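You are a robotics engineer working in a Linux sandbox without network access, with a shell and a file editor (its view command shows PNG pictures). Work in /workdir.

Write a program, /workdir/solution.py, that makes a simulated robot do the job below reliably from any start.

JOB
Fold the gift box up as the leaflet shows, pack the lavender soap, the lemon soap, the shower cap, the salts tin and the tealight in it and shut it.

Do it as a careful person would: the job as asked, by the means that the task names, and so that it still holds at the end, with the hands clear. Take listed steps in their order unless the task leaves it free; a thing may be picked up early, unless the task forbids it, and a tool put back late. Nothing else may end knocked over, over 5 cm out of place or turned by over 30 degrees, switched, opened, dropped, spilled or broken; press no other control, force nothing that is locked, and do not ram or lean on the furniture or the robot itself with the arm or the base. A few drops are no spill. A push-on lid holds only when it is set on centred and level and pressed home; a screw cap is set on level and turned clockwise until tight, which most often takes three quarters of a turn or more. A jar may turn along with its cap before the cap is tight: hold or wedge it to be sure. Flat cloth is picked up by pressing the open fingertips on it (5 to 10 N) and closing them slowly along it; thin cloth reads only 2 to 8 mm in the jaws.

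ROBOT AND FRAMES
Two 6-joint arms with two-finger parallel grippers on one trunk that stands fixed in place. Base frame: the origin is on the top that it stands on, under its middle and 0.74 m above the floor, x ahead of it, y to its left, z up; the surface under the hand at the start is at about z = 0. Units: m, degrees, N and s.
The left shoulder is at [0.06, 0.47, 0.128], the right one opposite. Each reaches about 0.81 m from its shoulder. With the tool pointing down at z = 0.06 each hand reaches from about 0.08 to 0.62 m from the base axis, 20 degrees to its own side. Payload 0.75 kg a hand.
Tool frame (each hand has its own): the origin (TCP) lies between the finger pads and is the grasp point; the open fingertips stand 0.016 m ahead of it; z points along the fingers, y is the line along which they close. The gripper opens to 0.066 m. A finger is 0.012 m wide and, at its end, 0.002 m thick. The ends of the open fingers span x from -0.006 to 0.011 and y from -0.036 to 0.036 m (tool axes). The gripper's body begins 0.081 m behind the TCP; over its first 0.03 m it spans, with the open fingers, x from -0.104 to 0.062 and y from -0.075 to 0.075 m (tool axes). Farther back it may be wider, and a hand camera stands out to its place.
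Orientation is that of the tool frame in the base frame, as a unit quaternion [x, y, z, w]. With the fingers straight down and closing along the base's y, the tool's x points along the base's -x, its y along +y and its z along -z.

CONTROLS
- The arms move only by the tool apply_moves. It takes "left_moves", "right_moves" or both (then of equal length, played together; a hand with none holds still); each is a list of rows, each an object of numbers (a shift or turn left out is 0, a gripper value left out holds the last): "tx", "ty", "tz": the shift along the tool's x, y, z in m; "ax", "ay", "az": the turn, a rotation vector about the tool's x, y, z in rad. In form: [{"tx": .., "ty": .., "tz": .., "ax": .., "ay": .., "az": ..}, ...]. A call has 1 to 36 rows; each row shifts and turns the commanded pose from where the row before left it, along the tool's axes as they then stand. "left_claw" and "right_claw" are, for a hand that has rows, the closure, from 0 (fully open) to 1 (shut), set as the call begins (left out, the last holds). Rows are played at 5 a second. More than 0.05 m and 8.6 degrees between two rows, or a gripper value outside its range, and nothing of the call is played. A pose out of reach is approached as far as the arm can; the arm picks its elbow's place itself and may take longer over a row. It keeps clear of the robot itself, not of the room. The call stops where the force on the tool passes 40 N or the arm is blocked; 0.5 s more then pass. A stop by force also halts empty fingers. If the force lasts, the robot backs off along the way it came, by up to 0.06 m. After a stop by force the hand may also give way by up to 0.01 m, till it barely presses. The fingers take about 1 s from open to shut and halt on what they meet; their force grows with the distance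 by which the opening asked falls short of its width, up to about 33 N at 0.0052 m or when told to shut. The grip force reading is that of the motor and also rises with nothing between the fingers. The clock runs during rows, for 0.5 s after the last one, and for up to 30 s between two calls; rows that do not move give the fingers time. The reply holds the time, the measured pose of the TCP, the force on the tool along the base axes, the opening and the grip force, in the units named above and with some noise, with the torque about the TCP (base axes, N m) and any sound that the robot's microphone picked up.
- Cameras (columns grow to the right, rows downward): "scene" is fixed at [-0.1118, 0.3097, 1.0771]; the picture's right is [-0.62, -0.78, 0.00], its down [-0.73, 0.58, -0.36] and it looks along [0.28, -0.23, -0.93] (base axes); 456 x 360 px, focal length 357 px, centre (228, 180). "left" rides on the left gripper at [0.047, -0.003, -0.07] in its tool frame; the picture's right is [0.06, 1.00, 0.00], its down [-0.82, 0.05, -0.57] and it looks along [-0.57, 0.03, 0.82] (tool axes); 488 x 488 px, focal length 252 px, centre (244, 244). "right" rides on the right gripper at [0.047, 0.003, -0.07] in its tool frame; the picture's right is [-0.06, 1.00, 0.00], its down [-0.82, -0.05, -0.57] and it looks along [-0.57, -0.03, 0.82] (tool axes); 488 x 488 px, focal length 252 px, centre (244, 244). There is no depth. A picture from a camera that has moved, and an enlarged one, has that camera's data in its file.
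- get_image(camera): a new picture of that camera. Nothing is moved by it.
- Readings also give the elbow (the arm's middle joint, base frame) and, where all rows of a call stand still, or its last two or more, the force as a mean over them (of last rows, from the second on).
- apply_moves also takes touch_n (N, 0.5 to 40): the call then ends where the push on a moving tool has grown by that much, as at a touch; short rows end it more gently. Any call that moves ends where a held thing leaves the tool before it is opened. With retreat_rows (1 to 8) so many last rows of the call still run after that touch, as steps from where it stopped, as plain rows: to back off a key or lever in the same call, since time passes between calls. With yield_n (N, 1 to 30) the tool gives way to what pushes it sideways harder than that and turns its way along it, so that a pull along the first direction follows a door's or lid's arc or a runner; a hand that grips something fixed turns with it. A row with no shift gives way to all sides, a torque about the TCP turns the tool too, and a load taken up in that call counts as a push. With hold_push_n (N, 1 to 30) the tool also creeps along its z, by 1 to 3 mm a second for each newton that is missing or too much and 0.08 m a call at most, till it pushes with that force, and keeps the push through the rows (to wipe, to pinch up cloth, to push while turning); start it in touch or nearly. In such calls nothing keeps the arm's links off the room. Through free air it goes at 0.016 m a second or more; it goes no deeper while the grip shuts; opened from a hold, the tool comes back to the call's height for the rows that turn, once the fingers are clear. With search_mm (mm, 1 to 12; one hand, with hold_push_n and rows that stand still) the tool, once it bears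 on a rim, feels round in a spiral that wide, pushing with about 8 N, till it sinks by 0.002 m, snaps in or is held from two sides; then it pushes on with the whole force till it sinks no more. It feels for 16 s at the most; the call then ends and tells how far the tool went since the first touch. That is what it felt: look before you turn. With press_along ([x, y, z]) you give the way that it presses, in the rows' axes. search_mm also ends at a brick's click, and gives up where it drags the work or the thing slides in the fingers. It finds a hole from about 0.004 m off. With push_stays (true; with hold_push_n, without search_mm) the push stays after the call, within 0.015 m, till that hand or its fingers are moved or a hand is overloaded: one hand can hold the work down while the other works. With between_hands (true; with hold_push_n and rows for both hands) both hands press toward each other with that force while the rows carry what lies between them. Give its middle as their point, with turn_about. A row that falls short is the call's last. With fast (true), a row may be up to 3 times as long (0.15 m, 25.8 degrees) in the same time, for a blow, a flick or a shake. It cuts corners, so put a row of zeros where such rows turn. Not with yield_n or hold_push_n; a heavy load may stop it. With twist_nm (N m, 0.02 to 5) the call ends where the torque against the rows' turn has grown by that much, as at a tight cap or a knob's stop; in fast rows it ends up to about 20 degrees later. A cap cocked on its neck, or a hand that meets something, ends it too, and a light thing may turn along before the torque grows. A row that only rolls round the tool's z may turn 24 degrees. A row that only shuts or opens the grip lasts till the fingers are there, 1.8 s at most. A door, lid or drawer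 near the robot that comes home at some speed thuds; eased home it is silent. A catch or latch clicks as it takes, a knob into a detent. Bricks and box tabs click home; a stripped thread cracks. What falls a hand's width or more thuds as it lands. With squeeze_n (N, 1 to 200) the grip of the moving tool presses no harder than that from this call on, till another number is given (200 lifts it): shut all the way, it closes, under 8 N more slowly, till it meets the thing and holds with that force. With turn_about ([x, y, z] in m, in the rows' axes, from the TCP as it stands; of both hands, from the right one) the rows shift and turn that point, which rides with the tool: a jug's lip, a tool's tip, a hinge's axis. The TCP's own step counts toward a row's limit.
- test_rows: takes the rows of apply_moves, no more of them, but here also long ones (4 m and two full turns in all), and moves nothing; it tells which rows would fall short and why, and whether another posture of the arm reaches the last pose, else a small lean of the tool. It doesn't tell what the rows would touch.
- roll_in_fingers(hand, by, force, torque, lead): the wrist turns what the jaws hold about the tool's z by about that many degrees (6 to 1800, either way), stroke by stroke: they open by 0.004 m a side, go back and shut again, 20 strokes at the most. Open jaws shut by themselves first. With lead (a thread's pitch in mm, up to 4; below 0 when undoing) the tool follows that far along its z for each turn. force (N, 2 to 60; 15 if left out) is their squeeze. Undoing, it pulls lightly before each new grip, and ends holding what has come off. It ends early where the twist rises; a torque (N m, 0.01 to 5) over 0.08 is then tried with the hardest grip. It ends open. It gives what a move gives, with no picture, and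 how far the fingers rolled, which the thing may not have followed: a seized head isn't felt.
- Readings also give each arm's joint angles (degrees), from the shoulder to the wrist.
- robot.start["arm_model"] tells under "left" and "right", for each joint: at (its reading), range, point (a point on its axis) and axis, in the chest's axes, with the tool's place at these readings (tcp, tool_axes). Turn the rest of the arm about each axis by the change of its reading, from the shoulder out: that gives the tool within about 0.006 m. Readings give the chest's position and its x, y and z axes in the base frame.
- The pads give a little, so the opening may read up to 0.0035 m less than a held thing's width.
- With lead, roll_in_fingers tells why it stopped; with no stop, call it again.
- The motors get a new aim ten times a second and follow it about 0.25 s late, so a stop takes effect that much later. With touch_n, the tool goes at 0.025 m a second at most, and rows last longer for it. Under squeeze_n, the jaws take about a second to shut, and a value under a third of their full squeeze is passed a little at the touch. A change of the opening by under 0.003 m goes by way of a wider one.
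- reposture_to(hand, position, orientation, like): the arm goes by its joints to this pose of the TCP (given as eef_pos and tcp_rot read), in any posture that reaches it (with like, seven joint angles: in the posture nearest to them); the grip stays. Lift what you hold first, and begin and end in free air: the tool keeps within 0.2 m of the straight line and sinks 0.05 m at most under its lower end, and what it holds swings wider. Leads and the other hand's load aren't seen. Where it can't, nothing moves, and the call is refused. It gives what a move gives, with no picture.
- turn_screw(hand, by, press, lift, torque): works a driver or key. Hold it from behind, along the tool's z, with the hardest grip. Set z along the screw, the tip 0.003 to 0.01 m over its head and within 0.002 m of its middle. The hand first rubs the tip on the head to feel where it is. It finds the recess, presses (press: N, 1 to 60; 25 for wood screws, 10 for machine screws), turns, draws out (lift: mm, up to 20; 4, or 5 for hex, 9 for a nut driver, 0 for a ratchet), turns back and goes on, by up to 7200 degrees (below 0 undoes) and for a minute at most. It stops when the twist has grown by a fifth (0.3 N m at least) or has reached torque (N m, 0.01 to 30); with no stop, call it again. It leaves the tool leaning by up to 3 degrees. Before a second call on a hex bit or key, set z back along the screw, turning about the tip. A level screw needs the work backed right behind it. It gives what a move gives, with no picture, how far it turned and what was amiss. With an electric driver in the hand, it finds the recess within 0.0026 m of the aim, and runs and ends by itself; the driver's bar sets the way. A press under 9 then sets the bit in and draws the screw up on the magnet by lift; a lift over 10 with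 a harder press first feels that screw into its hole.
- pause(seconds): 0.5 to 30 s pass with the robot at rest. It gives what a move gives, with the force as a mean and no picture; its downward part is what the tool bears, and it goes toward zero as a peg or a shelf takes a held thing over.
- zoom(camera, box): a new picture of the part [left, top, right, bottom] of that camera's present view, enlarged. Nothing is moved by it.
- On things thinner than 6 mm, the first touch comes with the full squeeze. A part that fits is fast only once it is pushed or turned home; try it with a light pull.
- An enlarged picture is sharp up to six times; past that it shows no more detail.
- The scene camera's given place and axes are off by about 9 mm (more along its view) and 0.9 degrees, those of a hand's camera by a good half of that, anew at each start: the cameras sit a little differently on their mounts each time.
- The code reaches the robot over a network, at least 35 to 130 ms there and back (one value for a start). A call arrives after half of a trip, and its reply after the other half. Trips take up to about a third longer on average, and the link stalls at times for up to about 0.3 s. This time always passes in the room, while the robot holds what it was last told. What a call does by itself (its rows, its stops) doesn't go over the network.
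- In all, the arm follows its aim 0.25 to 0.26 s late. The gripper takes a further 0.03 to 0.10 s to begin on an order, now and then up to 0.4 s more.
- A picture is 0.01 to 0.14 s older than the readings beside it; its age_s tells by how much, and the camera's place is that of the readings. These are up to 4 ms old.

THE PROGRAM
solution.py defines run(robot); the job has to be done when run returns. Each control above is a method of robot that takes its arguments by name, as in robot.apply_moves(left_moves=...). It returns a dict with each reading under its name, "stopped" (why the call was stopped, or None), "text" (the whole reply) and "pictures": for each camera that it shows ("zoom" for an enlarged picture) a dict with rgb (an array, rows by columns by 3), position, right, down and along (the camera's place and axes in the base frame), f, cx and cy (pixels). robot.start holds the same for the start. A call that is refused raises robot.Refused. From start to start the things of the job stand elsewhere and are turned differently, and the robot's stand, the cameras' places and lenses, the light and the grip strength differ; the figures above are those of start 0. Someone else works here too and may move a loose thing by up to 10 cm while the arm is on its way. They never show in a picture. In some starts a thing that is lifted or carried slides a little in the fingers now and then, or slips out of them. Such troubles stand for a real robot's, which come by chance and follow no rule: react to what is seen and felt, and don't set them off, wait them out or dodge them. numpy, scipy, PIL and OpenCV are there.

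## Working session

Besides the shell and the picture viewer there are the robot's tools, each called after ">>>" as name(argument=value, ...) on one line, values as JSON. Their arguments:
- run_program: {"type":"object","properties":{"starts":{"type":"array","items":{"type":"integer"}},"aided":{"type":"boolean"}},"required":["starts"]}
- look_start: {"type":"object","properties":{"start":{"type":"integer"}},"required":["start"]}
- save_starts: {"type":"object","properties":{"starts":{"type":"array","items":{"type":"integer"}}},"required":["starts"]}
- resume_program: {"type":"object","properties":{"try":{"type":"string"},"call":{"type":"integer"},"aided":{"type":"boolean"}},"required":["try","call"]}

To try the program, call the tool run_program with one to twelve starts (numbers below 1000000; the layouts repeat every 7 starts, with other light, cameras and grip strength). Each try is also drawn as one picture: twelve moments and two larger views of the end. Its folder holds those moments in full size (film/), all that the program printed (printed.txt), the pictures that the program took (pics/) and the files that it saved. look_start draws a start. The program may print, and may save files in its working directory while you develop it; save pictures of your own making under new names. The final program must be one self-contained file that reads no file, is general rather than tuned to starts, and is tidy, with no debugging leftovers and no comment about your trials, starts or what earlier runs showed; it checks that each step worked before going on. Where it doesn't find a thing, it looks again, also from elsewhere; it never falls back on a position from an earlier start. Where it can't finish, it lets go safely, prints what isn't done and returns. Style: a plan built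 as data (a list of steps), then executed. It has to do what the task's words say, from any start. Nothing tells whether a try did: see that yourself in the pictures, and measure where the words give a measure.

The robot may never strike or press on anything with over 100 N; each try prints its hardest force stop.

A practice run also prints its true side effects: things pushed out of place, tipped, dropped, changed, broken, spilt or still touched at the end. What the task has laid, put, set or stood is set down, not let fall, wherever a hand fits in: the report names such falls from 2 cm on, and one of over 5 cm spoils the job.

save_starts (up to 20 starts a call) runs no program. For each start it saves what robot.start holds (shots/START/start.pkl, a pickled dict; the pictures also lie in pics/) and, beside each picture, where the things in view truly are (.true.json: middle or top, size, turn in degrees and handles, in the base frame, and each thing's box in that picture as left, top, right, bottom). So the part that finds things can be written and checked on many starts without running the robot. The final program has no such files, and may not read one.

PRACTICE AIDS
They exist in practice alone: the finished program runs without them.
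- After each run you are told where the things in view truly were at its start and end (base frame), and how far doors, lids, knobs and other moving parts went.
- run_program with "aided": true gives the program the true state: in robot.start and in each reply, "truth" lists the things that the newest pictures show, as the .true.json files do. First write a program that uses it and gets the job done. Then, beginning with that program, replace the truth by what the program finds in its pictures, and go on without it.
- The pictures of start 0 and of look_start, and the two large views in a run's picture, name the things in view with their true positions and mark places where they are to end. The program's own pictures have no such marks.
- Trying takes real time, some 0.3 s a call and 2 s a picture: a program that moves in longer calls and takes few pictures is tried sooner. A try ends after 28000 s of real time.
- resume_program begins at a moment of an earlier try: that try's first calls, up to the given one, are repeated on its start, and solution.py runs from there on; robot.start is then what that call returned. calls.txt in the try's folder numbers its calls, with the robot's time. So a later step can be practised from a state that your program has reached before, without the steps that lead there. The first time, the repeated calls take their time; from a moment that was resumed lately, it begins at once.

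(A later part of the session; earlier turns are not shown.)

```bash
cd /workdir; cat src/jobs.py src/motion.py
```

```text
# ---------------------------------------------------------------- what each step asks of the hands
class Option:
    """One way for a hand to do its part: key poses in the box frame, and the line that it works on."""

    def __init__(self, keys, cost=0.0, line=np.nan, **details):
        self.keys, self.cost, self.line = np.array(keys), cost, line
        self.__dict__.update(details)


class Part:
    """All options of one hand in a job, and the jaws' opening at each key pose."""

    def __init__(self, options, widths, hover=0.035, scrape=NONE):
        if not options:
            raise Trouble("there is no room for the fingers")
        self.options, self.widths, self.scrape = options, np.r_[widths[0], widths], scrape
        keys = np.array([o.keys for o in options])
        self.keys = np.concatenate([raised(keys[:, :1], hover), keys], 1)
        self.balls = hand_balls(self.keys, self.widths)
        self.cost, self.line = np.array([(o.cost, o.line) for o in options]).T

    def only(self, good):
        return Part([o for o, keep in zip(self.options, good) if keep], self.widths[1:])

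    def costs(self, cell, hand, boxes, slack=0.0):
        """For each box pose and option: what it costs this hand, infinite where it cannot."""
        costs = np.full((len(boxes), len(self.options)), np.inf)
        wrists = apply(boxes, self.keys[:, 1, :3, 3] - 0.2 * self.keys[:, 1, :3, 2])
        near = np.argwhere(np.linalg.norm(wrists - SHOULDER[hand], axis=-1) < 0.605)
        for chunk in np.array_split(near, len(near) * len(self.widths) // 2000 + 1):
            q = ik(hand, boxes[chunk[:, 0], None] @ self.keys[chunk[:, 1]])
            good = (joint_room(q).min(-1) > -0.01) & (np.abs(np.diff(q, axis=1)).max((1, 2), initial=0) < 120)
            a = balls(hand, q[good], self.widths)
            room = np.min([cell.leeway(hand, q[good], self.widths), cell.ground.gap(a) - 0.004,
                           table_gap(a[..., FINGERS:, :]) - 0.005], (0, 2))
            room = np.minimum(room, lookup(cell.ground.table, a[:, 1, [0, FINGERS // 2]]).min(-1))
            cramped = np.maximum(0.26 - np.linalg.norm(a[:, 1, 0, :2] - SHOULDER[hand][:2], axis=1), 0)
            jam = np.maximum(digging(hand, q[good, 1], boxes[chunk[good, 0], :3, :3] @ self.scrape) - 0.75, 0)
            stretched = np.maximum(50 - q[good, 1, 2], 0)
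            cost = 100 * np.maximum(0.015 - room, 0) + 20 * cramped + stretched / 20 + 6 * jam
            costs[tuple(chunk[good].T)] = np.where(room > -slack, cost, np.inf)
        return costs + self.cost

    def arm(self, cell, hand, box, option, keys=slice(None)):
        """Balls that cover the arm at the key poses of an option, as the robot's guard sees it."""
        return cell.arms[hand].felt(ik(hand, box @ self.keys[option, keys]), self.widths[keys]).reshape(-1, 4)


class Job:
    """A working hand and a helping hand at the card, which passes through the given shapes.

    Each phase names the key poses of the one hand and of the other that are taken at the same time."""

    def __init__(self, work, hold, shapes, phases=((slice(None), slice(2)),)):
        points = np.concatenate([card_points(angles) for angles in shapes])
        self.card, self.phases = thinned(points), phases
        hold = hold.only(point_gap(hold.balls[:, :2], points[points[:, 2] > 0.008]).min(1) > 0.005)
        off = np.nan_to_num(np.abs(work.line[:, None] - hold.line))
        pair = np.full(off.shape, np.inf)
        for k, a in enumerate(work.balls):
            near = np.flatnonzero(off[k] < 0.031)
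            apart = np.min([gap(hold.balls[near, h][:, -1], a[w].reshape(-1, 4)) for w, h in phases], 0)
            pair[k, near] = np.where(apart > 0.014, 60 * np.maximum(0.03 - apart, 0) + 20 * off[k, near], np.inf)
        useful = np.isfinite(pair).any(0)
        self.work, self.hold, self.pair = work, hold.only(useful), pair[:, useful]

    def solve(self, cell, boxes, slack=0.0):
        """For each box pose the least cost, with the working hand and the two options that give it."""
        best, choice = np.full(len(boxes), np.inf), [None] * len(boxes)
        card = cell.ground.card_cost(boxes, self.card, slack)
        variety = 0.6 * min(cell.setbacks, 3) * np.random.default_rng(cell.setbacks).random((len(self.pair), 1))
        for hand in SIGN:
            where = np.flatnonzero(np.isfinite(card))
            work = self.work.costs(cell, hand, boxes[where], slack)
            where, work = where[np.isfinite(work).any(1)], work[np.isfinite(work).any(1)]
            for k, works, holds in zip(where, work, self.hold.costs(cell, OTHER[hand], boxes[where], slack)):
                table = works[:, None] + holds + self.pair + card[k] + variety - variety.mean()
                for _ in range(3):
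                    w, h = np.unravel_index(table.argmin(), table.shape)
                    if table[w, h] >= best[k]:
                        break
                    if all(gap(self.work.arm(cell, hand, boxes[k], w, a), self.hold.arm(cell, OTHER[hand], boxes[k], h, b))
                           > 0.01 + cell.caution for a, b in self.phases):
                        best[k], choice[k] = table[w, h], (hand, w, h)
                    table[w, h] = np.inf
        return best, choice

    def prepare(self, cell, choice):
        hand, w, h = choice
        busy = [with_radii(apply(cell.box, self.card), 0.008),
                self.work.arm(cell, hand, cell.box, w), self.hold.arm(cell, OTHER[hand], cell.box, h)]
        clear_way(cell, np.concatenate(busy), cell.box)
        team = Team(cell, hand, self.work.options[w], self.hold.options[h])
        team.engage(self.work.widths[0])
        return team


class Series:
    """Jobs that follow one another while the box lies still; the first is the one to be done now."""

    def __init__(self, first, *later):
        self.first, self.later, self.prepare = first, later, first.prepare

    def solve(self, cell, boxes, slack=0.0):
        costs, choice = self.first.solve(cell, boxes, slack)
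        for job in self.later:
            good = np.isfinite(costs)
            costs[good] += np.minimum(0.6 * job.solve(cell, boxes[good], slack)[0], 7)
        return costs, choice


def make_presses():
    """Poses of shut fingers that stand on the origin, upright or leaning, and what each costs."""
    for heading, tilt in [(0, 0)] + list(itertools.product(range(0, 360, 45), (18, 34))):
        for roll in (0, 90, 180, 270):
            T = aim(np.zeros(3), leaning(turn(2, heading) @ X, tilt), turn(2, heading + roll) @ X)
            corners = apply(T, [(x, y, TIP) for x in (-0.006, 0.009) for y in (-0.002, 0.002)])
            yield raised(T, -corners[:, 2].min()), tilt / 60


PRESSES = list(make_presses())


def pressing(spots, across=None):
    """Ways to set the shut fingertips on one of these spots; the first spots are the better ones."""
    return Part([Option([pose(spot) @ T], 0.02 * rank + cost, np.nan if across is None else spot @ across)
                 for rank, spot in enumerate(np.array(spots)) for T, cost in PRESSES], [0])


class Lever:
    """Poses of a hand whose outer finger works on a flap that lies beyond a crease."""

    def __init__(self, crease, out, length, roll, aside=0):
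        self.crease, self.out, self.length, self.roll, self.aside = vec(*crease, 0), out, length, roll, aside
        self.along = np.cross(Z, out)
        self.line = self.crease @ self.along

    def finger(self, out, height, tilt, width=OPEN):
        point = self.crease + out * self.out + (height + 0.0055 * sin(abs(self.aside))) * Z
        return aim(point, leaning(self.out, tilt, self.along, self.aside), self.roll * self.out,
                   (0.002, self.roll * width / 2, TIP))

    def through(self, width, *stops):
        """Poses from the fingertip's places (mm out from the crease, mm up) and tilts."""
        return [self.finger(out / 1000, height / 1000, tilt, width) for out, height, tilt in stops]

    def rim(self, angle, more=0.0, height=0.0, tilt=5):
        """The fingertip at the flap's cut edge."""
        radius = self.length + more
        return self.finger(radius * cos(angle), radius * sin(angle) + height, tilt)

    def face(self, angle, width=NARROW):
        """The fingertip on the flap's outer face."""
        radius = self.length - np.interp(angle, (0, 40, 90), (0.004, 0.009, 0.012))
        return self.finger(radius * cos(angle), radius * sin(angle) + 0.001,
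                           np.interp(angle, (20, 65, 150), (5, 15, 28)), width)


def flap_job(cell, fold):
    """Raise a side, a wing or the lid's flap."""
    name, angles, top = fold.name, cell.angles, fold.top
    s = -1 if name.endswith("-") else 1
    if name.startswith("side"):
        out, length, places = s * X, WALL, [(s * HX, y) for y in (0, 0.035, -0.035, 0.07, -0.07)]
        spots = [(-s * x, y, CARD) for x in (0.02, 0.045) for y in (0, 0.025, -0.025, 0.05, -0.05, 0.075, -0.075)]
    elif name.startswith("wing"):
        out, length, places = s * X, 0.0444, [(s * WING_X, y) for y in (0.245, 0.212, 0.28)]
        spots = [(-s * x, y, CARD) for x in (0.02, 0.045) for y in (0.235, 0.21, 0.26, 0.185, 0.295)]
    else:
        out, length, places = Y, 0.044, [(x, FLAP_Y) for x in (0, 0.035, -0.035)]
        spots = [(x, y, CARD) for y in (0.2, 0.16) for x in (0, 0.03, -0.03, 0.06, -0.06)]
    levers = [Lever(place, out, length, roll, aside) for place in places for roll in (1, -1) for aside in (0, 20, -20)]
    works = [Option([v.rim(0, 0.012) if angles[name] < 45 else v.face(30, OPEN), v.face(30, OPEN), v.face(65, OPEN), v.face(top)],
                    0.05 * (k // 6) + abs(v.aside) / 25, v.line, lever=v) for k, v in enumerate(levers)]
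    return Job(Part(works, [OPEN, OPEN, OPEN, NARROW], scrape=-out * (angles[name] < 4)), pressing(spots, np.cross(Z, out)),
               [{**angles, name: a} for a in (0, 20, 55, 90, top)])


EAR_JAWS, EAR_START = 0.036, 10


def ear_pose(name, angle, roll, side=86.0):
    """An upright hand astride an ear's upper edge; it turns only part of the way with an ear that points outward."""
    s, t = (-1 if name.endswith("-") else 1), (-1 if name.startswith("front") else 1)
    along, facing = (vec(-s * sin(a), t * cos(a), 0) for a in (angle, np.clip(EAR_START, angle, angle + 45)))
    root = vec(s * (HX + 0.037 * cos(side) / sin(side)), t * EAR_Y, 0.037)
    return aim(root + 0.046 * along, -Z, roll * np.cross(Z, facing), (0.002, 0, TIP))


def ear_job(cell, fold):
    name, angles = fold.name, cell.angles
    turns = np.r_[angles[name], np.linspace(max(angles[name], EAR_START), fold.top, 6)]
    works = [Option([ear_pose(name, a, roll) for a in turns], roll=roll) for roll in (1, -1)]
    rows = (-0.06, 0, 0.06, 0.115) + (-0.115,) * int(angles["front"] < 3)
    spots = [(x, y, CARD) for y in rows for x in (-0.065, -0.02, 0.02, 0.065)]
    return Job(Part(works, [EAR_JAWS] * 2 + [0] * 5), pressing(spots), [{**angles, name: a} for a in turns])


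def front_job(cell, stops, scrape):
    """Work on the front wall; each stop gives the jaws' opening, and the outer fingertip's place and tilt."""
    angles, works = cell.angles, []
    for x, roll in itertools.product((0, -0.022, 0.022), (1, -1)):
        edge, wall = Lever((x, -INNER_Y), -Y, 0.0515, roll), Lever((x, -HY), -Y, 0, roll)
        works.append(Option([wall.through(*stop)[0] for stop in stops], 5 * abs(x), wall.line, lever=edge, wall=wall))
    spots = [(x, y, CARD) for y in (0.03, 0.01, 0.055) for x in (0, -0.022, 0.022)]
    shapes = [angles] + [{**angles, "front": f, "top": t, "inner": 0} for f, t in ((55, 0), (90, 0), (90, 50), (90, 150))]
    return Job(Part(works, [width for width, _ in stops], scrape=scrape), pressing(spots, X), shapes)


def stand_job(cell, fold):
    lying = cell.angles["front"] < 25
    stops = [(123, 0, 5), (113, 2, 25)] if lying else [(125, 90, 25), (100, 48, 25)]
    return front_job(cell, [(OPEN, stop) for stop in stops + [(55, 64, 24), (-24, 53, 15)]], lying * Y)


def roll_job(cell, fold):
    return front_job(cell, [(0.056, (115, 75, 32)), (0.056, (100, 40, 32)), (0.056, (2, 33, 32)), (0, (0, 8, -8)), (0, (0, 8, 8))], NONE)


ITEM_TOPS = [vec(*slot[:2], CARD + size[2]) for _, size, slot, *_ in ITEMS]
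LINES, HOOK, RAISED = (0, 0.035, -0.035), 0.048, 33
Way = collections.namedtuple("Way", "x tilt roll")


def lid_shapes(cell, *pairs):
    return [{**cell.angles, "back": back, "lid": lid} for back, lid in pairs]


def wing_pose(way, back, lid):
    """A hand that holds a wing by its upper edge."""
    place = frames({"back": back, "lid": lid, "wing+": 90, "wing-": 90})["wing+" if way.x > 0 else "wing-"]
    point = apply(place, (way.x + 0.028 * np.sign(way.x), 0.208, CARD / 2))
    return aim(point, leaning(-Y, 0.45 * (back + lid)), way.roll * X, (0.002, 0, TIP))


def back_job(cell, fold):
    pairs = np.linspace((cell.angles["back"], cell.angles["lid"]), (fold.top, 0), 4)
    ways = [Way(side * WING_X, 0, roll) for side in (1, -1) for roll in (1, -1)]
    works = [Option([wing_pose(way, *pair) for pair in pairs], way=way) for way in ways]
    return Job(Part(works, [NARROW, 0, 0, NARROW]), pressing(ITEM_TOPS), lid_shapes(cell, *pairs))


def poke(way, point, end):
    """Shut fingers that lean toward the box's front or back end (-1, 1), the leading corner of their tips on a point."""
    return aim(point, leaning(end * Y, way.tilt), -end * way.roll * X, (0.0085 if way.roll > 0 else -0.005, 0, TIP))


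def on_lid(way, back, lid, radius):
    return apply(frames({"back": back, "lid": lid})["lid"], (way.x, LID_Y + radius, 0))


def lid_pose(way, back, lid):
    """Shut fingertips on the lid's outer face, near its end."""
    radius = FLAP_Y - LID_Y - np.interp(back + lid, (0, 40, 90, 135, 150), (0.01, 0.016, 0.03, 0.04, 0.05))
    return poke(way, on_lid(way, back, lid, radius), 1)


def hook_pose(way, back, lid):
    """An open hand with one fingertip on the lid, near its crease, and the other behind the back wall."""
    point = on_lid(way, back, lid, HOOK / sin(max(lid, 65)))
    return aim(point, leaning(Y, 40), way.roll * Y, (0.003, -way.roll * OPEN / 2, TIP))


def stop_pose(way, off=0.001):
    """Fingertips in front of the front wall, to keep the box from sliding."""
    return poke(way, vec(way.x, -HY - CARD / 2 - off, 0.04), -1)


def flap_pose(way, lid, flap, off=0.0):
    """Fingertips on the outer face of the lid's flap."""
    return poke(way, apply(frames({"back": 90, "lid": lid, "flap": flap})["flap"], (way.x, FLAP_Y + 0.022, -off)), -1)


def press_pose(way, point):
    return poke(way, point + 0.0135 * vec(0, cos(way.tilt) / 2, sin(way.tilt)), -1)


def guards(cell):
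    """Ways for the helping hand to stand in front of the box, clear of the lid as that swings over, and their costs."""
    lid = np.concatenate([card_points(shape, ["lid", "flap"]) for shape in lid_shapes(cell, *[(90, a) for a in range(20, 70, 5)])])
    ways = [Way(*way) for way in itertools.product(LINES, (38, 45, 52), (1, -1))]
    return [(way, (way.roll < 0) + abs(way.tilt - 42) / 20) for way in ways if point_gap(hand_balls(stop_pose(way), 0), lid) > 0.003]


def raise_job(cell, fold):
    start, works = (max(cell.angles["back"], 12), cell.angles["lid"]), []
    pairs = [(50, 0), (80, 0), (90, 15), (90, 40), (90, fold.top), (36, 22)]
    for x, (tilt, roll) in itertools.product(LINES, ((30, 1), (38, 1), (38, -1))):
        way = Way(x, tilt, roll)
        keys = [pose(shift) @ lid_pose(way, *start) for shift in ((0, 0.048, 0.02), (0, 0.04, -0.018))]
        works.append(Option(keys + [lid_pose(way, *pair) for pair in pairs], 5 * abs(x) + 0.1 * (1 - roll), x, way=way))
    holds = [Option([press_pose(way, top), raised(stop_pose(way, 0.012), 0.035), stop_pose(way)], cost, way.x, way=way)
             for way, cost in guards(cell) for top in ITEM_TOPS]
    return Job(Part(works, [0] * 8), Part(holds, [0] * 3), lid_shapes(cell, start, *pairs[:3]),
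               ((slice(6), slice(2)), (slice(5, 9), slice(2, 4))))


def tuck_job(cell, fold):
    start = (cell.angles["back"], cell.angles["lid"]) if cell.angles["back"] > RAISED else (45, 33)
    pairs = [start, (90, 65), (90, 90)]
    works = [Option([pose(0.03 * Y) @ hook_pose(way, *start)] + [hook_pose(way, *pair) for pair in pairs], 5 * abs(way.x), way.x, way=way)
             for way in (Way(x, 40, roll) for x in LINES for roll in (1, -1))]
    holds = [Option([stop_pose(way, 0.012), flap_pose(way, 65, 60, 0.025), flap_pose(way, 80, 112), press_pose(way, on_lid(way, 90, 90, 0.15))],
                    cost, way.x, way=way) for way, cost in guards(cell)]
    return Job(Part(works, [OPEN] * 4), Part(holds, [0] * 4), lid_shapes(cell, *pairs[:2]), ((slice(None), slice(None)),))


# ---------------------------------------------------------------- moving both arms
REST = vec(0, -25, 105, 0, 95, 0)


class Motion:
    """The robot's arms, among the things that are believed to be on the table."""

    def __init__(self, robot):
        self.robot, self.reply, self.clicks = robot, robot.start, 0
        self.caution, self.setbacks = 0.0, 0
        self.arms = {hand: Arm(hand, robot.start) for hand in SIGN}
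        self.box, self.angles, self.items, self.ground = np.eye(4), dict.fromkeys(NAMES, 0.0), {}, None
        self.chance = np.random.default_rng(0)

    def take(self, reply):
        self.reply = reply
        self.clicks += reply["text"].count("click")
        for arm in self.arms.values():
            arm.read(reply)

    def play(self, paths, push=None, claw=None, carrying=False, **limits):
        """Lead hands along their paths together; push gives forces (N) and claw the jaws' openings (m)."""
        paths = {hand: self.arms[hand].eased(list(path)) for hand, path in paths.items()}
        length = max(len(path) for path in paths.values())
        groups = {hand: self.arms[hand].rows(path + [path[-1]] * (length - len(path)), (push or {}).get(hand, NONE))
                  for hand, path in paths.items()}
        rows = {hand: [] for hand in paths}
        for step in zip(*groups.values()):
            for hand, group in zip(groups, step):
                rows[hand] += group + [{}] * (max(map(len, step)) - len(group))
        claws = {hand + "_claw": float(np.clip(1 - width / OPEN, 0, 1)) for hand, width in (claw or {}).items()}
        for k in range(0, max(map(len, rows.values())), 36):
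            moves = {hand + "_moves": rows[hand][k:k + 36] for hand in rows}
            self.take(self.robot.apply_moves(**moves, **claws, **limits))
            if "out of reach" in self.reply["text"]:
                for hand in paths:
                    self.arms[hand].halt()
                self.caution = min(self.caution + 0.004, 0.012)
                raise Short("a pose was out of reach")
            if self.reply["stopped"]:
                pushing = {hand: (arm.aim, arm.push) for hand, arm in self.arms.items() if arm.push.any()}
                for arm in self.arms.values():
                    arm.halt()
                if "left the tool" not in self.reply["stopped"] or carrying:
                    raise Trouble(self.reply["stopped"])
                ends = {hand: [T] for hand, (T, _) in pushing.items()} | {hand: paths[hand][-1:] for hand in paths}
                return self.play(ends, {hand: force for hand, (_, force) in pushing.items()}, claw, True)

    def go(self, hand, goal, step=0.03, push=NONE, **limits):
        self.play({hand: blend(self.arms[hand].aim, goal, step)}, {hand: push}, **limits)

    def jaws(self, hand, width, rows=3, **limits):
        self.play({hand: [self.arms[hand].aim] * rows}, None, {hand: width}, **limits)

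    def wait(self, seconds):
        self.take(self.robot.pause(seconds=seconds))

    def press(self, goals):
        """Set fingertips down on something firm, lightly at first."""
        for force, least in ((3, 0), (12, -0.003)):
            self.play({hand: blend(self.arms[hand].aim, T, 0.012) for hand, T in goals.items()}, dict.fromkeys(goals, -force * Z))
            for hand in goals:
                self.arms[hand].bear(least)

    def let_up(self):
        """Lift the hands that press on the card."""
        paths = {hand: blend(arm.aim, raised(arm.aim, 0.035), 0.018) for hand, arm in self.arms.items() if arm.push.any()}
        if paths:
            self.play(paths)

    def leeway(self, hand, q, width, other=False):
        """Room left till the robot's own guard stops an arm; if asked, also for coming near the other arm."""
        arm, partner = self.arms[hand], self.arms[OTHER[hand]]
        a = arm.felt(q, width)
        room = own_gap(hand, q - arm.offset, a)
        if other:
            room = np.minimum(room, gap(a, balls(partner.hand, partner.q, partner.width)) - 0.008)
        return room - self.caution

    def back_off(self):
        """After a stop: lift the hands that are down among the things, aslant where the robot itself is in the way."""
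        for hand, arm in self.arms.items():
            goals = pose(0.07 * Z + np.r_[[NONE], 0.04 * turn(2, np.arange(0, 360, 45)) @ X]) @ arm.aim
            room = np.minimum(self.leeway(hand, ik(hand, goals), arm.width, True), 0)
            for goal in goals[np.argsort(-room, kind="stable")[:3]] if arm.pose[2, 3] < 0.13 else []:
                with contextlib.suppress(Trouble):
                    self.go(hand, goal, 0.015)
                    break

    def placed(self):
        return [item for item in self.items.values() if item.pose is not None]

    def item_balls(self, without=None):
        return np.concatenate([np.zeros((0, 4))] + [item.balls for item in self.placed() if item is not without])

    def holds(self, item):
        """Whether an item lies within the walls."""
        x, y, z = apply(np.linalg.inv(self.box), item.pose[:3, 3])
        return self.angles["front"] > 80 and abs(x) < HX - 0.012 and abs(y) < HY - 0.015 and z < 0.03

    def contents(self):
        """Points on top of the packed items, in the box frame."""
        tops = [item.balls[:, :3] + 0.008 * Z for item in self.placed() if self.holds(item)]
        return apply(np.linalg.inv(self.box), np.concatenate([np.zeros((0, 3))] + tops))

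    def route(self, hand, goal, width, load):
        """A path through free air, or None: straight up, across by the joints, and straight down."""
        arm, other = self.arms[hand], self.arms[OTHER[hand]].balls
        items, card = self.item_balls(load), apply(self.box, card_points(self.angles))
        carried = np.zeros((0, 4)) if load is None else vec((0.014, 0, 0.004, 0.026), (-0.014, 0, 0.004, 0.026))

        def room(q, skip=0):
            a = balls(hand, q, width)
            b = np.concatenate([with_radii(apply(fk(hand, q), carried[:, :3]), carried[:, 3]), a], 1)
            b = b[:, skip and skip + len(carried):]
            return np.min([self.leeway(hand, q, width, True), gap(a, other) - 0.012, self.ground.gap(b) - 0.004,
                           gap(b, items) - 0.005, point_gap(b, card) - 0.008, table_gap(b) - 0.005], 0)

        def ladder(T):
            """Joint angles on the way straight up from a pose, as far as that way is clear."""
            q = ik(hand, np.array([raised(T, h) for h in np.arange(0, 0.3, 0.02)]))
            clear = room(q, FINGERS)
            return q[:np.argmax(np.r_[clear, -1] < min(clear[0], 0) - 0.004)]

        def across(a, b):
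            n = max(len(blend(fk(hand, a), fk(hand, b), 0.042, 7.2)), int(np.abs(b - a).max() / 7.2) + 1)
            return a + (b - a) * np.arange(1, n + 1)[:, None] / n

        if gap(balls(hand, ik(hand, goal), width), other) < 0.008:
            return None
        up, down = ladder(arm.aim), ladder(goal)
        least = min(0, room(up[:1], FINGERS)[0], room(down[:1], FINGERS)[0]) - 0.003
        ends = list(itertools.product(np.flatnonzero(room(up) > least), np.flatnonzero(room(down) > least)))
        ends.sort(key=lambda e: e[0] + e[1] + 0.5 * abs(e[0] - e[1]))
        tries = [(end, 0) for end in ends[:40:2] + ends[40::9]]
        tries += [(ends[self.chance.integers(len(ends))], 6 + k / 12) for k in range(300 if ends else 0)]
        path = None
        for (i, j), spread in tries:
            via = (up[i] + down[j]) / 2 + spread * self.chance.normal(size=6) * (1, 1, 1, 0.5, 1, 1)
            via[1] -= spread / 2
            middle = np.r_[across(up[i], via), across(via, down[j])] if spread else across(up[i], down[j])
            stops = np.r_[up[i:i + 1], middle]
            clear = room(np.r_[middle, (stops[1:] + stops[:-1]) / 2]).min()
            if clear > (least if path is None else min(least + 0.002, 0)):
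                least, path = clear, list(fk(hand, np.r_[up[i:0:-2][::-1], middle, down[:j][::2][::-1]][:-1])) + [goal]
            if least > 0:
                break
        return path

    def travel(self, hand, goal, claw=None, load=None, spare=2):
        """Go to a pose through free air; the other arm makes way if it has to."""
        arm, other = self.arms[hand], OTHER[hand]
        width, arm.rise = max(arm.width, claw or 0), 0.0
        path = self.route(hand, goal, width, load)
        try:
            if path is None and np.abs(self.arms[other].goal - REST).max() > 8:
                away = self.route(other, fk(other, REST), self.arms[other].width, None)
                if away:
                    self.play({other: away})
                    path = self.route(hand, goal, width, load)
            if path is None:
                raise Trouble("no free way for the %s hand" % hand)
            self.play({hand: path}, None, None if claw is None else {hand: claw}, load is not None)
            arm.learn()
        except Short:
            if not spare:
                raise
            self.travel(hand, goal, claw, load, spare - 1)

    def bring(self, goals):
        """Bring hands to their poses, each with its opening; the one whose place is free goes first."""
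        self.let_up()
        order = sorted(goals, key=lambda h: gap(balls(h, ik(h, goals[h][0]), OPEN), self.arms[OTHER[h]].balls) < 0.02)
        for hand in order * 2:
            if not close_to(self.arms[hand].aim, goals[hand][0], 0.003, 1):
                self.travel(hand, *goals[hand])

    def rest(self):
        self.bring({hand: (fk(hand, REST), None) for hand in SIGN})
```

```bash
cd /workdir; cat src/stage.py src/arm.py
```

```text
# ---------------------------------------------------------------- moving the items
def grasp_options():
    """Ways to hold an item across its short side, in the item's frame."""
    return Part([Option([aim(vec(0, 0, 0.005 + 0.0055 * sin(abs(lean))), leaning(X, lean), roll * Y)], abs(lean) / 25)
                 for lean in (0, 20, -20) for roll in (1, -1)], [OPEN], 0.075)


GRASPS, UPRIGHT = grasp_options(), slice(2)


def grasp_costs(cell, hand, item, places, width):
    """For each place of an item and each grasp: what it costs this hand among the other things."""
    costs = GRASPS.costs(cell, hand, places, 0.003)
    good = np.isfinite(costs)
    a = hand_balls((places[:, None] @ GRASPS.keys[:, 1])[good], width)
    card = apply(cell.box, card_points(cell.angles))
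    card = card[card[:, 2] > 0.008]
    room = np.minimum(gap(a, cell.item_balls(item)), 2 * point_gap(a, card))
    costs[good] += np.where(room > -0.012, 150 * np.maximum(0.006 - room, 0), np.inf)
    astride = (np.abs(apply(np.linalg.inv(places), card)[..., :2]) < vec(item.size[0], width) / 2 + 0.005).all(-1).any(-1)
    return np.where(astride[:, None], np.inf, costs)


def handiness(cell, hand, item, places):
    """For each place of an item, what it costs this hand to take it from there with upright fingers."""
    stances = places[:, None] @ item.turns
    return grasp_costs(cell, hand, item, stances.reshape(-1, 4, 4), OPEN)[:, UPRIGHT].reshape(len(places), -1).min(1)


def takers(cell, item):
    return [hand for hand in SIGN if np.isfinite(handiness(cell, hand, item, item.pose[None])[0])]


def elbow_room(cell, item, spots):
    """For each spot, how much room an item has there."""
    a = with_radii(spots[:, None] * (1, 1, 0) + 0.01 * Z, np.linalg.norm(item.rim, axis=1).max())
    return np.min([lookup(cell.ground.table, spots) - 0.04, cell.ground.gap(a) - 0.01, gap(a, cell.item_balls(item)),
                   point_gap(a, apply(cell.box, card_points(cell.angles)))]
                  + [post_gap(a, *plinth, 1) for plinth in PLINTHS], 0)


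def pull(cell, item):
    """With shut fingertips on its top, draw an item that cannot be grasped where it lies to a handier place."""
    tips = pressing([item.size[2] * Z])
    shifts = np.array([length * turn(2, heading) @ X for length in (0.035, 0.06, 0.09) for heading in range(0, 360, 15)])
    rooms = np.array([elbow_room(cell, item, item.pose[:3, 3] + share * shifts) for share in (0, 0.33, 0.66, 1)])
    shifts = shifts[rooms.min(0) > np.minimum(rooms[0], 0) - 0.004]
    places = pose(np.r_[[NONE], shifts]) @ item.pose
    card = apply(cell.box, card_points(cell.angles))
    a = hand_balls(places[:, None] @ tips.keys[:, 1], 0)
    clear = np.minimum(gap(a, cell.item_balls(item)), point_gap(a, card)) > 0
    gain = np.min([handiness(cell, hand, item, places) for hand in SIGN], 0)
    costs = np.array([np.where(clear, tips.costs(cell, hand, places, 0.004), np.inf) for hand in SIGN])
    total = costs[:, :1] + costs + gain[:, None] + 30 * np.linalg.norm(places[:, :3, 3] - item.pose[:3, 3], axis=1)[:, None]
    if not np.isfinite(total.min()):
        raise Trouble("no way to get at the " + item.name)
    h, p, t = np.unravel_index(total.argmin(), total.shape)
    hand, before, tip = list(SIGN)[h], item.pose, tips.keys[t, 1]
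    hover, shift = raised(before @ tip, 0.05), places[p, :3, 3] - before[:3, 3]
    cell.travel(hand, hover, 0.045)
    cell.spot(hand, item)
    if close_to(before, item.pose, 0.015, 360) and close_to(hover, cell.arms[hand].aim, 0.02, 5):
        touch = pose(item.pose[:3, 3], before[:3, :3]) @ tip
        cell.jaws(hand, 0)
        cell.press({hand: touch})
        cell.go(hand, pose(shift) @ touch, 0.006, 2 * unit(shift) - 6 * Z)
        item.pose = pose(shift) @ item.pose
        cell.go(hand, raised(cell.arms[hand].aim, 0.06), 0.02)
        cell.jaws(hand, 0.045)
        cell.spot(hand, item)


def choose_grasp(cell, item, places, extra):
    """The best hand, the item's pose as it is grasped, the grasp, and the place to take it to."""
    starts = item.pose @ item.turns
    best, choice = np.inf, None
    for hand in SIGN:
        picks = grasp_costs(cell, hand, item, starts, OPEN)
        if np.isfinite(picks).any():
            rolls = [ik(hand, T[:, None] @ GRASPS.keys[:, 1])[..., 5] for T in (starts, places)]
            total = (picks[:, None] + grasp_costs(cell, hand, item, places, item.size[1] + 0.01) + extra[:, None]
                     + np.abs(rolls[0][:, None] - rolls[1]) / 600 + np.abs(rolls[0] - cell.arms[hand].q[5])[:, None] / 600)
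            s, p, g = np.unravel_index(total.argmin(), total.shape)
            if total[s, p, g] < best:
                best, choice = total[s, p, g], (hand, starts[s], GRASPS.keys[g, 1], places[p])
    if choice is None:
        raise Trouble("no way to take the " + item.name)
    return choice


def grips(cell, hand, item):
    return abs(cell.arms[hand].width - item.size[1]) < 0.007


def set_down(cell, hand, item, place, grasp):
    goal = place @ grasp
    cell.go(hand, raised(goal, 0.015), 0.02, carrying=True)
    cell.go(hand, goal, 0.005, -1.5 * Z, carrying=True)
    cell.jaws(hand, item.size[1] + 0.01)
    item.pose = place
    cell.go(hand, raised(goal, 0.065), 0.02)


def carry(cell, item, places, extra, boxed=False):
    """Take an item to the best of some places and set it down there; if that fails, put it back or find it again."""
    cell.let_up()
    for _ in range(6):
        if not takers(cell, item):
            pull(cell, item)
            continue
        hand, start, grasp, place = choose_grasp(cell, item, places, extra)
        hover, box = raised(start @ grasp, 0.06), cell.box
        cell.travel(hand, hover, OPEN)
        cell.spot(hand, item)
        start = pose(item.pose[:3, 3], (start if item.round else item.pose)[:3, :3])
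        if close_to(hover, raised(start @ grasp, 0.06), 0.02, 20) and close_to(hover, cell.arms[hand].aim, 0.02, 5):
            break
    else:
        raise Trouble("the %s does not stay put" % item.name)
    cell.go(hand, raised(start @ grasp, 0.03))
    cell.go(hand, start @ grasp, 0.01)
    cell.jaws(hand, 0, 6, squeeze_n=16)
    try:
        if not grips(cell, hand, item):
            raise Trouble("the %s is not in the fingers" % item.name)
        cell.travel(hand, raised(place @ grasp, 0.065), load=item)
        if not grips(cell, hand, item):
            raise Trouble("the %s has slipped out" % item.name)
        grasp = cell.grasp_seen(hand, item, grasp)
        if boxed and not close_to(box, cell.box, 0.025, 8):
            raise Moved("the box has moved")
        set_down(cell, hand, item, cell.box @ np.linalg.inv(box) @ place if boxed else place, grasp)
    except Trouble:
        cell.jaws(hand, 0)
        if grips(cell, hand, item):
            cell.travel(hand, raised(start @ grasp, 0.065), load=item)
            set_down(cell, hand, item, start, grasp)
        else:
            item.pose = pose(cell.arms[hand].pose[:3, 3] * (1, 1, 0))
            cell.jaws(hand, OPEN)
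            cell.back_off()
            cell.search(item)
        raise
    cell.spot(hand, item)


def park(cell, item, busy, box):
    """Set an item aside, off the busy balls and well off the line along which the box gets slid."""
    spots = np.c_[GRID[::4, ::4].reshape(-1, 2), np.zeros(GRID[::4, ::4, 0].size)]
    spots = spots[np.minimum(elbow_room(cell, item, spots), gap(with_radii(spots[:, None], 0.04), busy)) > 0.025]
    x, y, _ = apply(np.linalg.inv(box), spots).T
    extra = (20 * np.maximum(0.28 - np.hypot(x, y - np.clip(y, -0.2, 0.5)), 0)
             + 3 * np.linalg.norm(spots - item.pose[:3, 3], axis=1) + 6 * np.maximum(0.05 - spots[:, 0], 0))
    best = np.argsort(extra)[:150]
    places = pose(spots[best, None], turn(2, np.arange(0, 180, 45))).reshape(-1, 4, 4)
    carry(cell, item, places, np.repeat(extra[best], 4))


def clear_way(cell, busy, box):
    """Set aside the items that are in the way of these balls; tell whether there were any."""
    found = [item for item in cell.items.values() if not cell.holds(item) and gap(item.balls, busy) < 0.012]
    for item in sorted(found, key=lambda item: -np.linalg.norm(item.pose[:3, 3] - box[:3, 3])):
        park(cell, item, busy, box)
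    return bool(found)


class Packing:
    """The job of putting an item in its place in the box, with a hand that can take it from where it lies."""

    def __init__(self, cell, load):
        self.item, self.card = cell.items[load.name], thinned(card_points(cell.angles))
        self.hands = takers(cell, self.item)
        self.room = 0 if self.hands else 0.14
        self.hands = self.hands or [min(SIGN, key=lambda hand: np.linalg.norm(SHOULDER[hand] - self.item.pose[:3, 3]))]

    def solve(self, cell, boxes, slack=0.0):
        costs = [GRASPS.costs(cell, hand, boxes @ self.item.slot, slack)[:, UPRIGHT].min(1) for hand in self.hands]
        crowding = self.room - cdist(apply(np.linalg.inv(boxes), self.item.pose[:3, 3])[:, :2], self.card[:, :2]).min(1)
        return cell.ground.card_cost(boxes, self.card, slack) + np.min(costs, 0) + 100 * np.maximum(crowding, 0), [None] * len(boxes)

    def prepare(self, cell, choice):
        return cell


def pack(cell, load):
    item = cell.items[load.name]
    places = cell.box @ item.slot @ pose(R=turn(2, np.arange(0, 360, 90 if item.round else 180)))
    item.packings += 1
    carry(cell, item, places, np.zeros(len(places)), True)


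# ---------------------------------------------------------------- moving the box
class Stations:
    """Poses that the box can be slid to, the easiest first, by ways that keep well off other things."""

    def __init__(self, cell):
        yaw, card = yaw_of(cell.box), thinned(np.r_[card_points(cell.angles), COVER["floor"] + 0.02 * Z])
        headings = 180 * round(yaw / 180) + np.arange(-45, 46, 7.5) if cell.angles["back"] < RAISED else [yaw]
        grid = np.stack(np.meshgrid(np.arange(0.056, 0.42, 0.012), np.arange(-0.3, 0.301, 0.025), headings), -1)
        self.places = np.r_[[(*cell.box[:2, 3], yaw)], grid.reshape(-1, 3)]
        risk = cell.ground.card_cost(flat(*self.places.T), card, 0.12, 0.018)
        i, j = cKDTree(self.places / (0.012, 0.025, 7.5)).query_pairs(2.3, output_type="ndarray").T
        toll = np.linalg.norm((self.places[i] - self.places[j]) / (1, 1, 250), axis=1) * (8 + 8 * (risk[i] ** 2 + risk[j] ** 2))
        effort, self.before = dijkstra(sparse.csr_matrix((toll + 1e-6, (i, j)), (len(risk),) * 2), False, 0, True)
        self.order = np.argsort(effort)[1:np.isfinite(effort).sum()]
        self.boxes, self.effort = flat(*self.places[self.order].T), effort[self.order]

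    def way(self, k):
        """The box's poses on the way to one of them."""
        stops = [self.order[k]]
        while stops[0]:
            stops.insert(0, self.before[stops[0]])
        boxes = flat(*self.places[stops].T)
        return np.array([T for a, b in zip(boxes, boxes[1:]) for T in blend(a, b, 0.013, 2.6)])


DRAG_ROWS = {"floor": (0, -0.035, 0.045, -0.06), "back": (0.122,), "lid": (0.23, 0.19, 0.27)}


@functools.lru_cache(None)
def drag_options(panel):
    return pressing([(x, y, CARD) for y in DRAG_ROWS[panel] for x in (0, 0.055, -0.055)])


def choose_drag(cell, way):
    """Fingertips that lead the box as far along the way as can be.

    One can shift it, it takes two to turn it; where they can, they keep out of a box that has things in it."""
    lying, boxes = cell.angles["back"] < RAISED, np.r_[cell.box[None], way]
    card = card_points(cell.angles | ({"back": 0, "lid": 0} if lying else {}))
    card = np.r_[card[card[:, 2] > 0.008], cell.contents()]

    @functools.lru_cache(None)
    def costs(hand, panel):
        part = drag_options(panel)
        return np.where(point_gap(part.balls, card).min(1) > 0.004, np.maximum.accumulate(part.costs(cell, hand, boxes, 0.002)), np.inf)
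    outside, astride = ([[(hand, panel), (OTHER[hand], "lid")] for hand in SIGN if lying] for panel in ("back", "floor"))
    singles = [[(hand, "floor")] for hand in SIGN if abs(yaw_of(np.linalg.inv(cell.box) @ way[-1])) < 2]
    choices = [outside] * bool(len(cell.contents())) + [singles + astride + outside]
    for teams, end in itertools.product(choices, range(len(way), 0, -1)):
        for team in sorted(teams, key=lambda team: sum(costs(*member)[end].min() + 1 for member in team)):
            picks = [(hand, drag_options(panel), costs(hand, panel)[end].argmin()) for hand, panel in team]
            if all(np.isfinite(costs(*member)[end].min()) for member in team) and (len(team) == 1 or all(
                    gap(*[part.arm(cell, hand, box, k) for hand, part, k in picks]) > 0.012 for box in boxes[:end + 1:3])):
                return way[:end], {hand: part.keys[k, 1] for hand, part, k in picks}
    raise Trouble("no way to slide the box")


def drag(cell, hands, way):
    """Lead the box along a stretch of its way with the fingertips that stand on it."""
    before = cell.box
    tips = {hand: np.linalg.inv(before) @ cell.arms[hand].aim for hand in hands}
    shifts = {hand: (way[-1] @ T - before @ T)[:3, 3] for hand, T in tips.items()}
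    longest = max(map(np.linalg.norm, shifts.values())) + 1e-4
    pushes = {}
    for hand, shift in shifts.items():
        cell.arms[hand].bear(-0.004, 0.0007)
        outward = unit(cell.arms[hand].pose[:3, 3] - SHOULDER[hand]) @ shift
        down = max(np.linalg.norm(shift) - 0.25 * outward, 0.5 * longest)
        pushes[hand] = (12 if len(cell.contents()) else 9) * (0.6 * shift - down * Z) / longest
    steps = [T for a, b in zip([before, *way], way) for T in blend(a, b, 0.007, 1.3)]
    cell.slid(way[-1])
    cell.play({hand: [box @ T for box in [before, before] + steps] for hand, T in tips.items()}, pushes)


def slide(cell, way):
    """Slide the box along the way, or as far as it goes without setting the fingertips anew; look between the stretches."""
    way, tips = choose_drag(cell, way)
    start, card = cell.box, thinned(card_points(cell.angles))
    boxes = np.r_[start[None], way]
    busy = [with_radii(apply(boxes[min(2, len(way)):], card), 0.008)] + [hand_balls(boxes @ T, 0) for T in tips.values()]
    clear_way(cell, np.concatenate([a.reshape(-1, 4) for a in busy]), way[-1])
    slope = np.tan(np.radians(cell.angles["back"]))
    cell.bring({hand: (cell.box @ raised(T, 0.035 + slope * max(T[1, 3] - HY, 0)), 0) for hand, T in tips.items()})
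    cell.confirm(next(iter(tips)), start)
    cell.press({hand: cell.box @ T for hand, T in tips.items()})
    try:
        for k, stretch in enumerate(np.array_split(way, len(way) // 7 + 1) + [way[-1:]]):
            if k:
                cell.look("scene")
                if close_to(cell.box, way[-1], 0.007, 2 if len(tips) > 1 else 360) or not close_to(cell.box, stretch[0], 0.035, 10):
                    break
            drag(cell, tips, stretch if len(tips) > 1 else pose(stretch[:, :3, 3], cell.box[:3, :3]))
        cell.let_up()
    except Trouble:
        cell.back_off()
    cell.look(next(iter(tips)), True)


def best_station(cell, jobs):
    """A way to a pose of the box that suits the first job that can be done at all, and if possible the others."""
    stations = Stations(cell)
    boxes, effort = stations.boxes, stations.effort
    for job in jobs.values():
        costs = np.full(len(boxes), np.inf)
        for k in range(0, len(boxes), 150):
            if np.sort(costs)[7] < effort[k] + 0.3:
                break
            costs[k:k + 150] = job.solve(cell, boxes[k:k + 150])[0] + effort[k:k + 150]
        best = np.argsort(costs)[:min(40, np.isfinite(costs).sum())]
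        if len(best):
            later = sum(0.5 * np.minimum(other.solve(cell, boxes[best])[0], 3)
                        for other in jobs.values() if other is not job)
            return stations.way(best[np.argmin(costs[best] + later)])
    raise Trouble("no place for the box from which to go on")


def stage(cell, step):
    """Choose a part of a step, and see to it that the box lies right for it and that no item is in the way."""
    for slides in range(7):
        jobs = step.order(cell, step.parts)
        patience = slides + 3 * (step.order is in_turn and step.parts[0] not in jobs)
        solved = {part: job.solve(cell, cell.box[None], 0.004 if patience else 0.001) for part, job in jobs.items()}
        if not solved:
            raise Trouble("it seems done already")
        part = min(solved, key=lambda part: solved[part][0][0])
        (cost,), (choice,) = solved[part]
        if cost < 3 - min(cell.setbacks, 2) + 2 * patience:
            return part, jobs[part].prepare(cell, choice)
        slide(cell, best_station(cell, jobs))
    raise Trouble("the box does not come to lie right")


# ---------------------------------------------------------------- the arms
ROW = ("tx", "ty", "tz", "ax", "ay", "az")


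class Trouble(Exception):
    """A step cannot go on as planned."""


class Moved(Trouble):
    """A thing no longer lies where a move was planned for."""


class Short(Trouble):
    """An arm did not reach a pose."""


class Arm:
    """One arm: turns true tool poses into rows, allowing for joint offsets, sag and friction."""

    def __init__(self, hand, reading):
        self.hand = hand
        self.offset, self.bias, self.push = np.zeros(6), np.zeros(6), np.zeros(3)
        self.rise = 0.0
        self.read(reading)
        self.command, self.goal = self.raw, self.q

    def read(self, r):
        self.raw = pose(r[self.hand + "_eef_pos"], Rotation.from_quat(r[self.hand + "_tcp_rot"]).as_matrix())
        coarse, fine = np.delete(vec(*r[self.hand + "_joint angles"]), 2), ik(self.hand, self.raw)
        self.q = fine if np.abs(fine - coarse).max() < 1.5 else coarse
        self.force, self.width = vec(*r[self.hand + "_force"]), r[self.hand + "_grip_width"]

    @property
    def pose(self):
        return fk(self.hand, self.q + self.offset)

    @property
    def aim(self):
        return fk(self.hand, self.goal + self.offset)

    @property
    def balls(self):
        return balls(self.hand, self.q + self.offset, self.width)

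    def felt(self, q, width):
        """Balls that cover the arm where the robot's own guard, which goes by the readings, takes it to be."""
        return balls(self.hand, q - self.offset, width)

    def lag(self, q, way):
        """Where the joints come to rest relative to their command when they arrive moving that way."""
        points, axes, T = chain(self.hand, q)
        masses = ((0.8, 0.2 * points[1] + 0.8 * points[2]), (0.8, (points[2] + points[3]) / 2),
                  (0.9, points[3] + T[:3, :3] @ vec(-0.02, 0, 0.09)))
        load = sum(axes[1] @ np.cross(c - points[1], -9.8 * m * Z) for m, c in masses)
        friction = vec(0.17, 0.6 + 0.08 * load, 0.55, 0.15, 0.3, 0.22)
        return self.bias + vec(0, 0.2 * load - 0.5, 0, 0, 0, 0) - way * friction

    def eased(self, path):
        """The path with its last stretch slowed down, so that the soft joints do not swing past its end."""
        a, b = ik(self.hand, ([self.aim] + path)[-2]), ik(self.hand, path[-1])
        if np.abs(b - a)[:3].max() < 1.2:
            return path
        return path[:-1] + [fk(self.hand, a + share * (b - a)) for share in (0.55, 0.85)] + path[-1:]

    def rows(self, path, push):
        """For each pose of the path, and two more to settle, the rows that lead there; push is a force to exert."""
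        q, commands, way = self.q, [], np.zeros(6)
        self.push, before = push, self.push
        for k, T in enumerate(path):
            new = ik(self.hand, T) - self.offset
            way = np.clip((new - q) / 0.12, -1, 1) if np.abs(new - q).max() > 1e-6 else way
            q = new
            points, axes, _ = chain(self.hand, q)
            force = push if k else (push + before) / 2
            give = np.cross(axes, T[:3, 3] - points) @ force / STIFFNESS
            commands.append(fk(self.hand, q + give - self.lag(q, way)))
        give = np.cross(axes, T[:3, 3] - points) @ push / STIFFNESS
        commands += [fk(self.hand, q + give - self.lag(q, share * way)) for share in (1, 0.4)]
        self.goal = q
        groups = []
        for command in commands:
            groups.append([])
            for T in blend(self.command, raised(command, self.rise), 0.048, 8.3):
                step = np.linalg.inv(self.command) @ T
                groups[-1].append(dict(zip(ROW, map(float, np.r_[step[:3, 3], logm(step[:3, :3])]))))
                self.command = T
        return groups

    def bear(self, least=0.0, deeper=0.0):
        """The fingertips stand on something firm: take the height at which they do for the one they were sent to."""
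        points, axes, T = chain(self.hand, self.q)
        give = (np.cross(axes, T[:3, 3] - points)[:, 2] ** 2 @ np.radians(1 / STIFFNESS)) * max(self.force[2] - 20, 0)
        self.rise = np.clip((self.pose - self.aim)[2, 3] + min(give, 0.002) - deeper, least, 0.005)

    def learn(self):
        """After a move through free air: take in how far the arm fell short."""
        miss = self.q - self.goal
        if np.abs(miss).max() > 2.5:
            self.command = fk(self.hand, self.q - self.lag(self.q, 0))
        else:
            self.bias += 0.5 * np.clip(miss, -1, 1)

    def halt(self):
        self.command, self.goal, self.push = self.raw, self.q, np.zeros(3)
```

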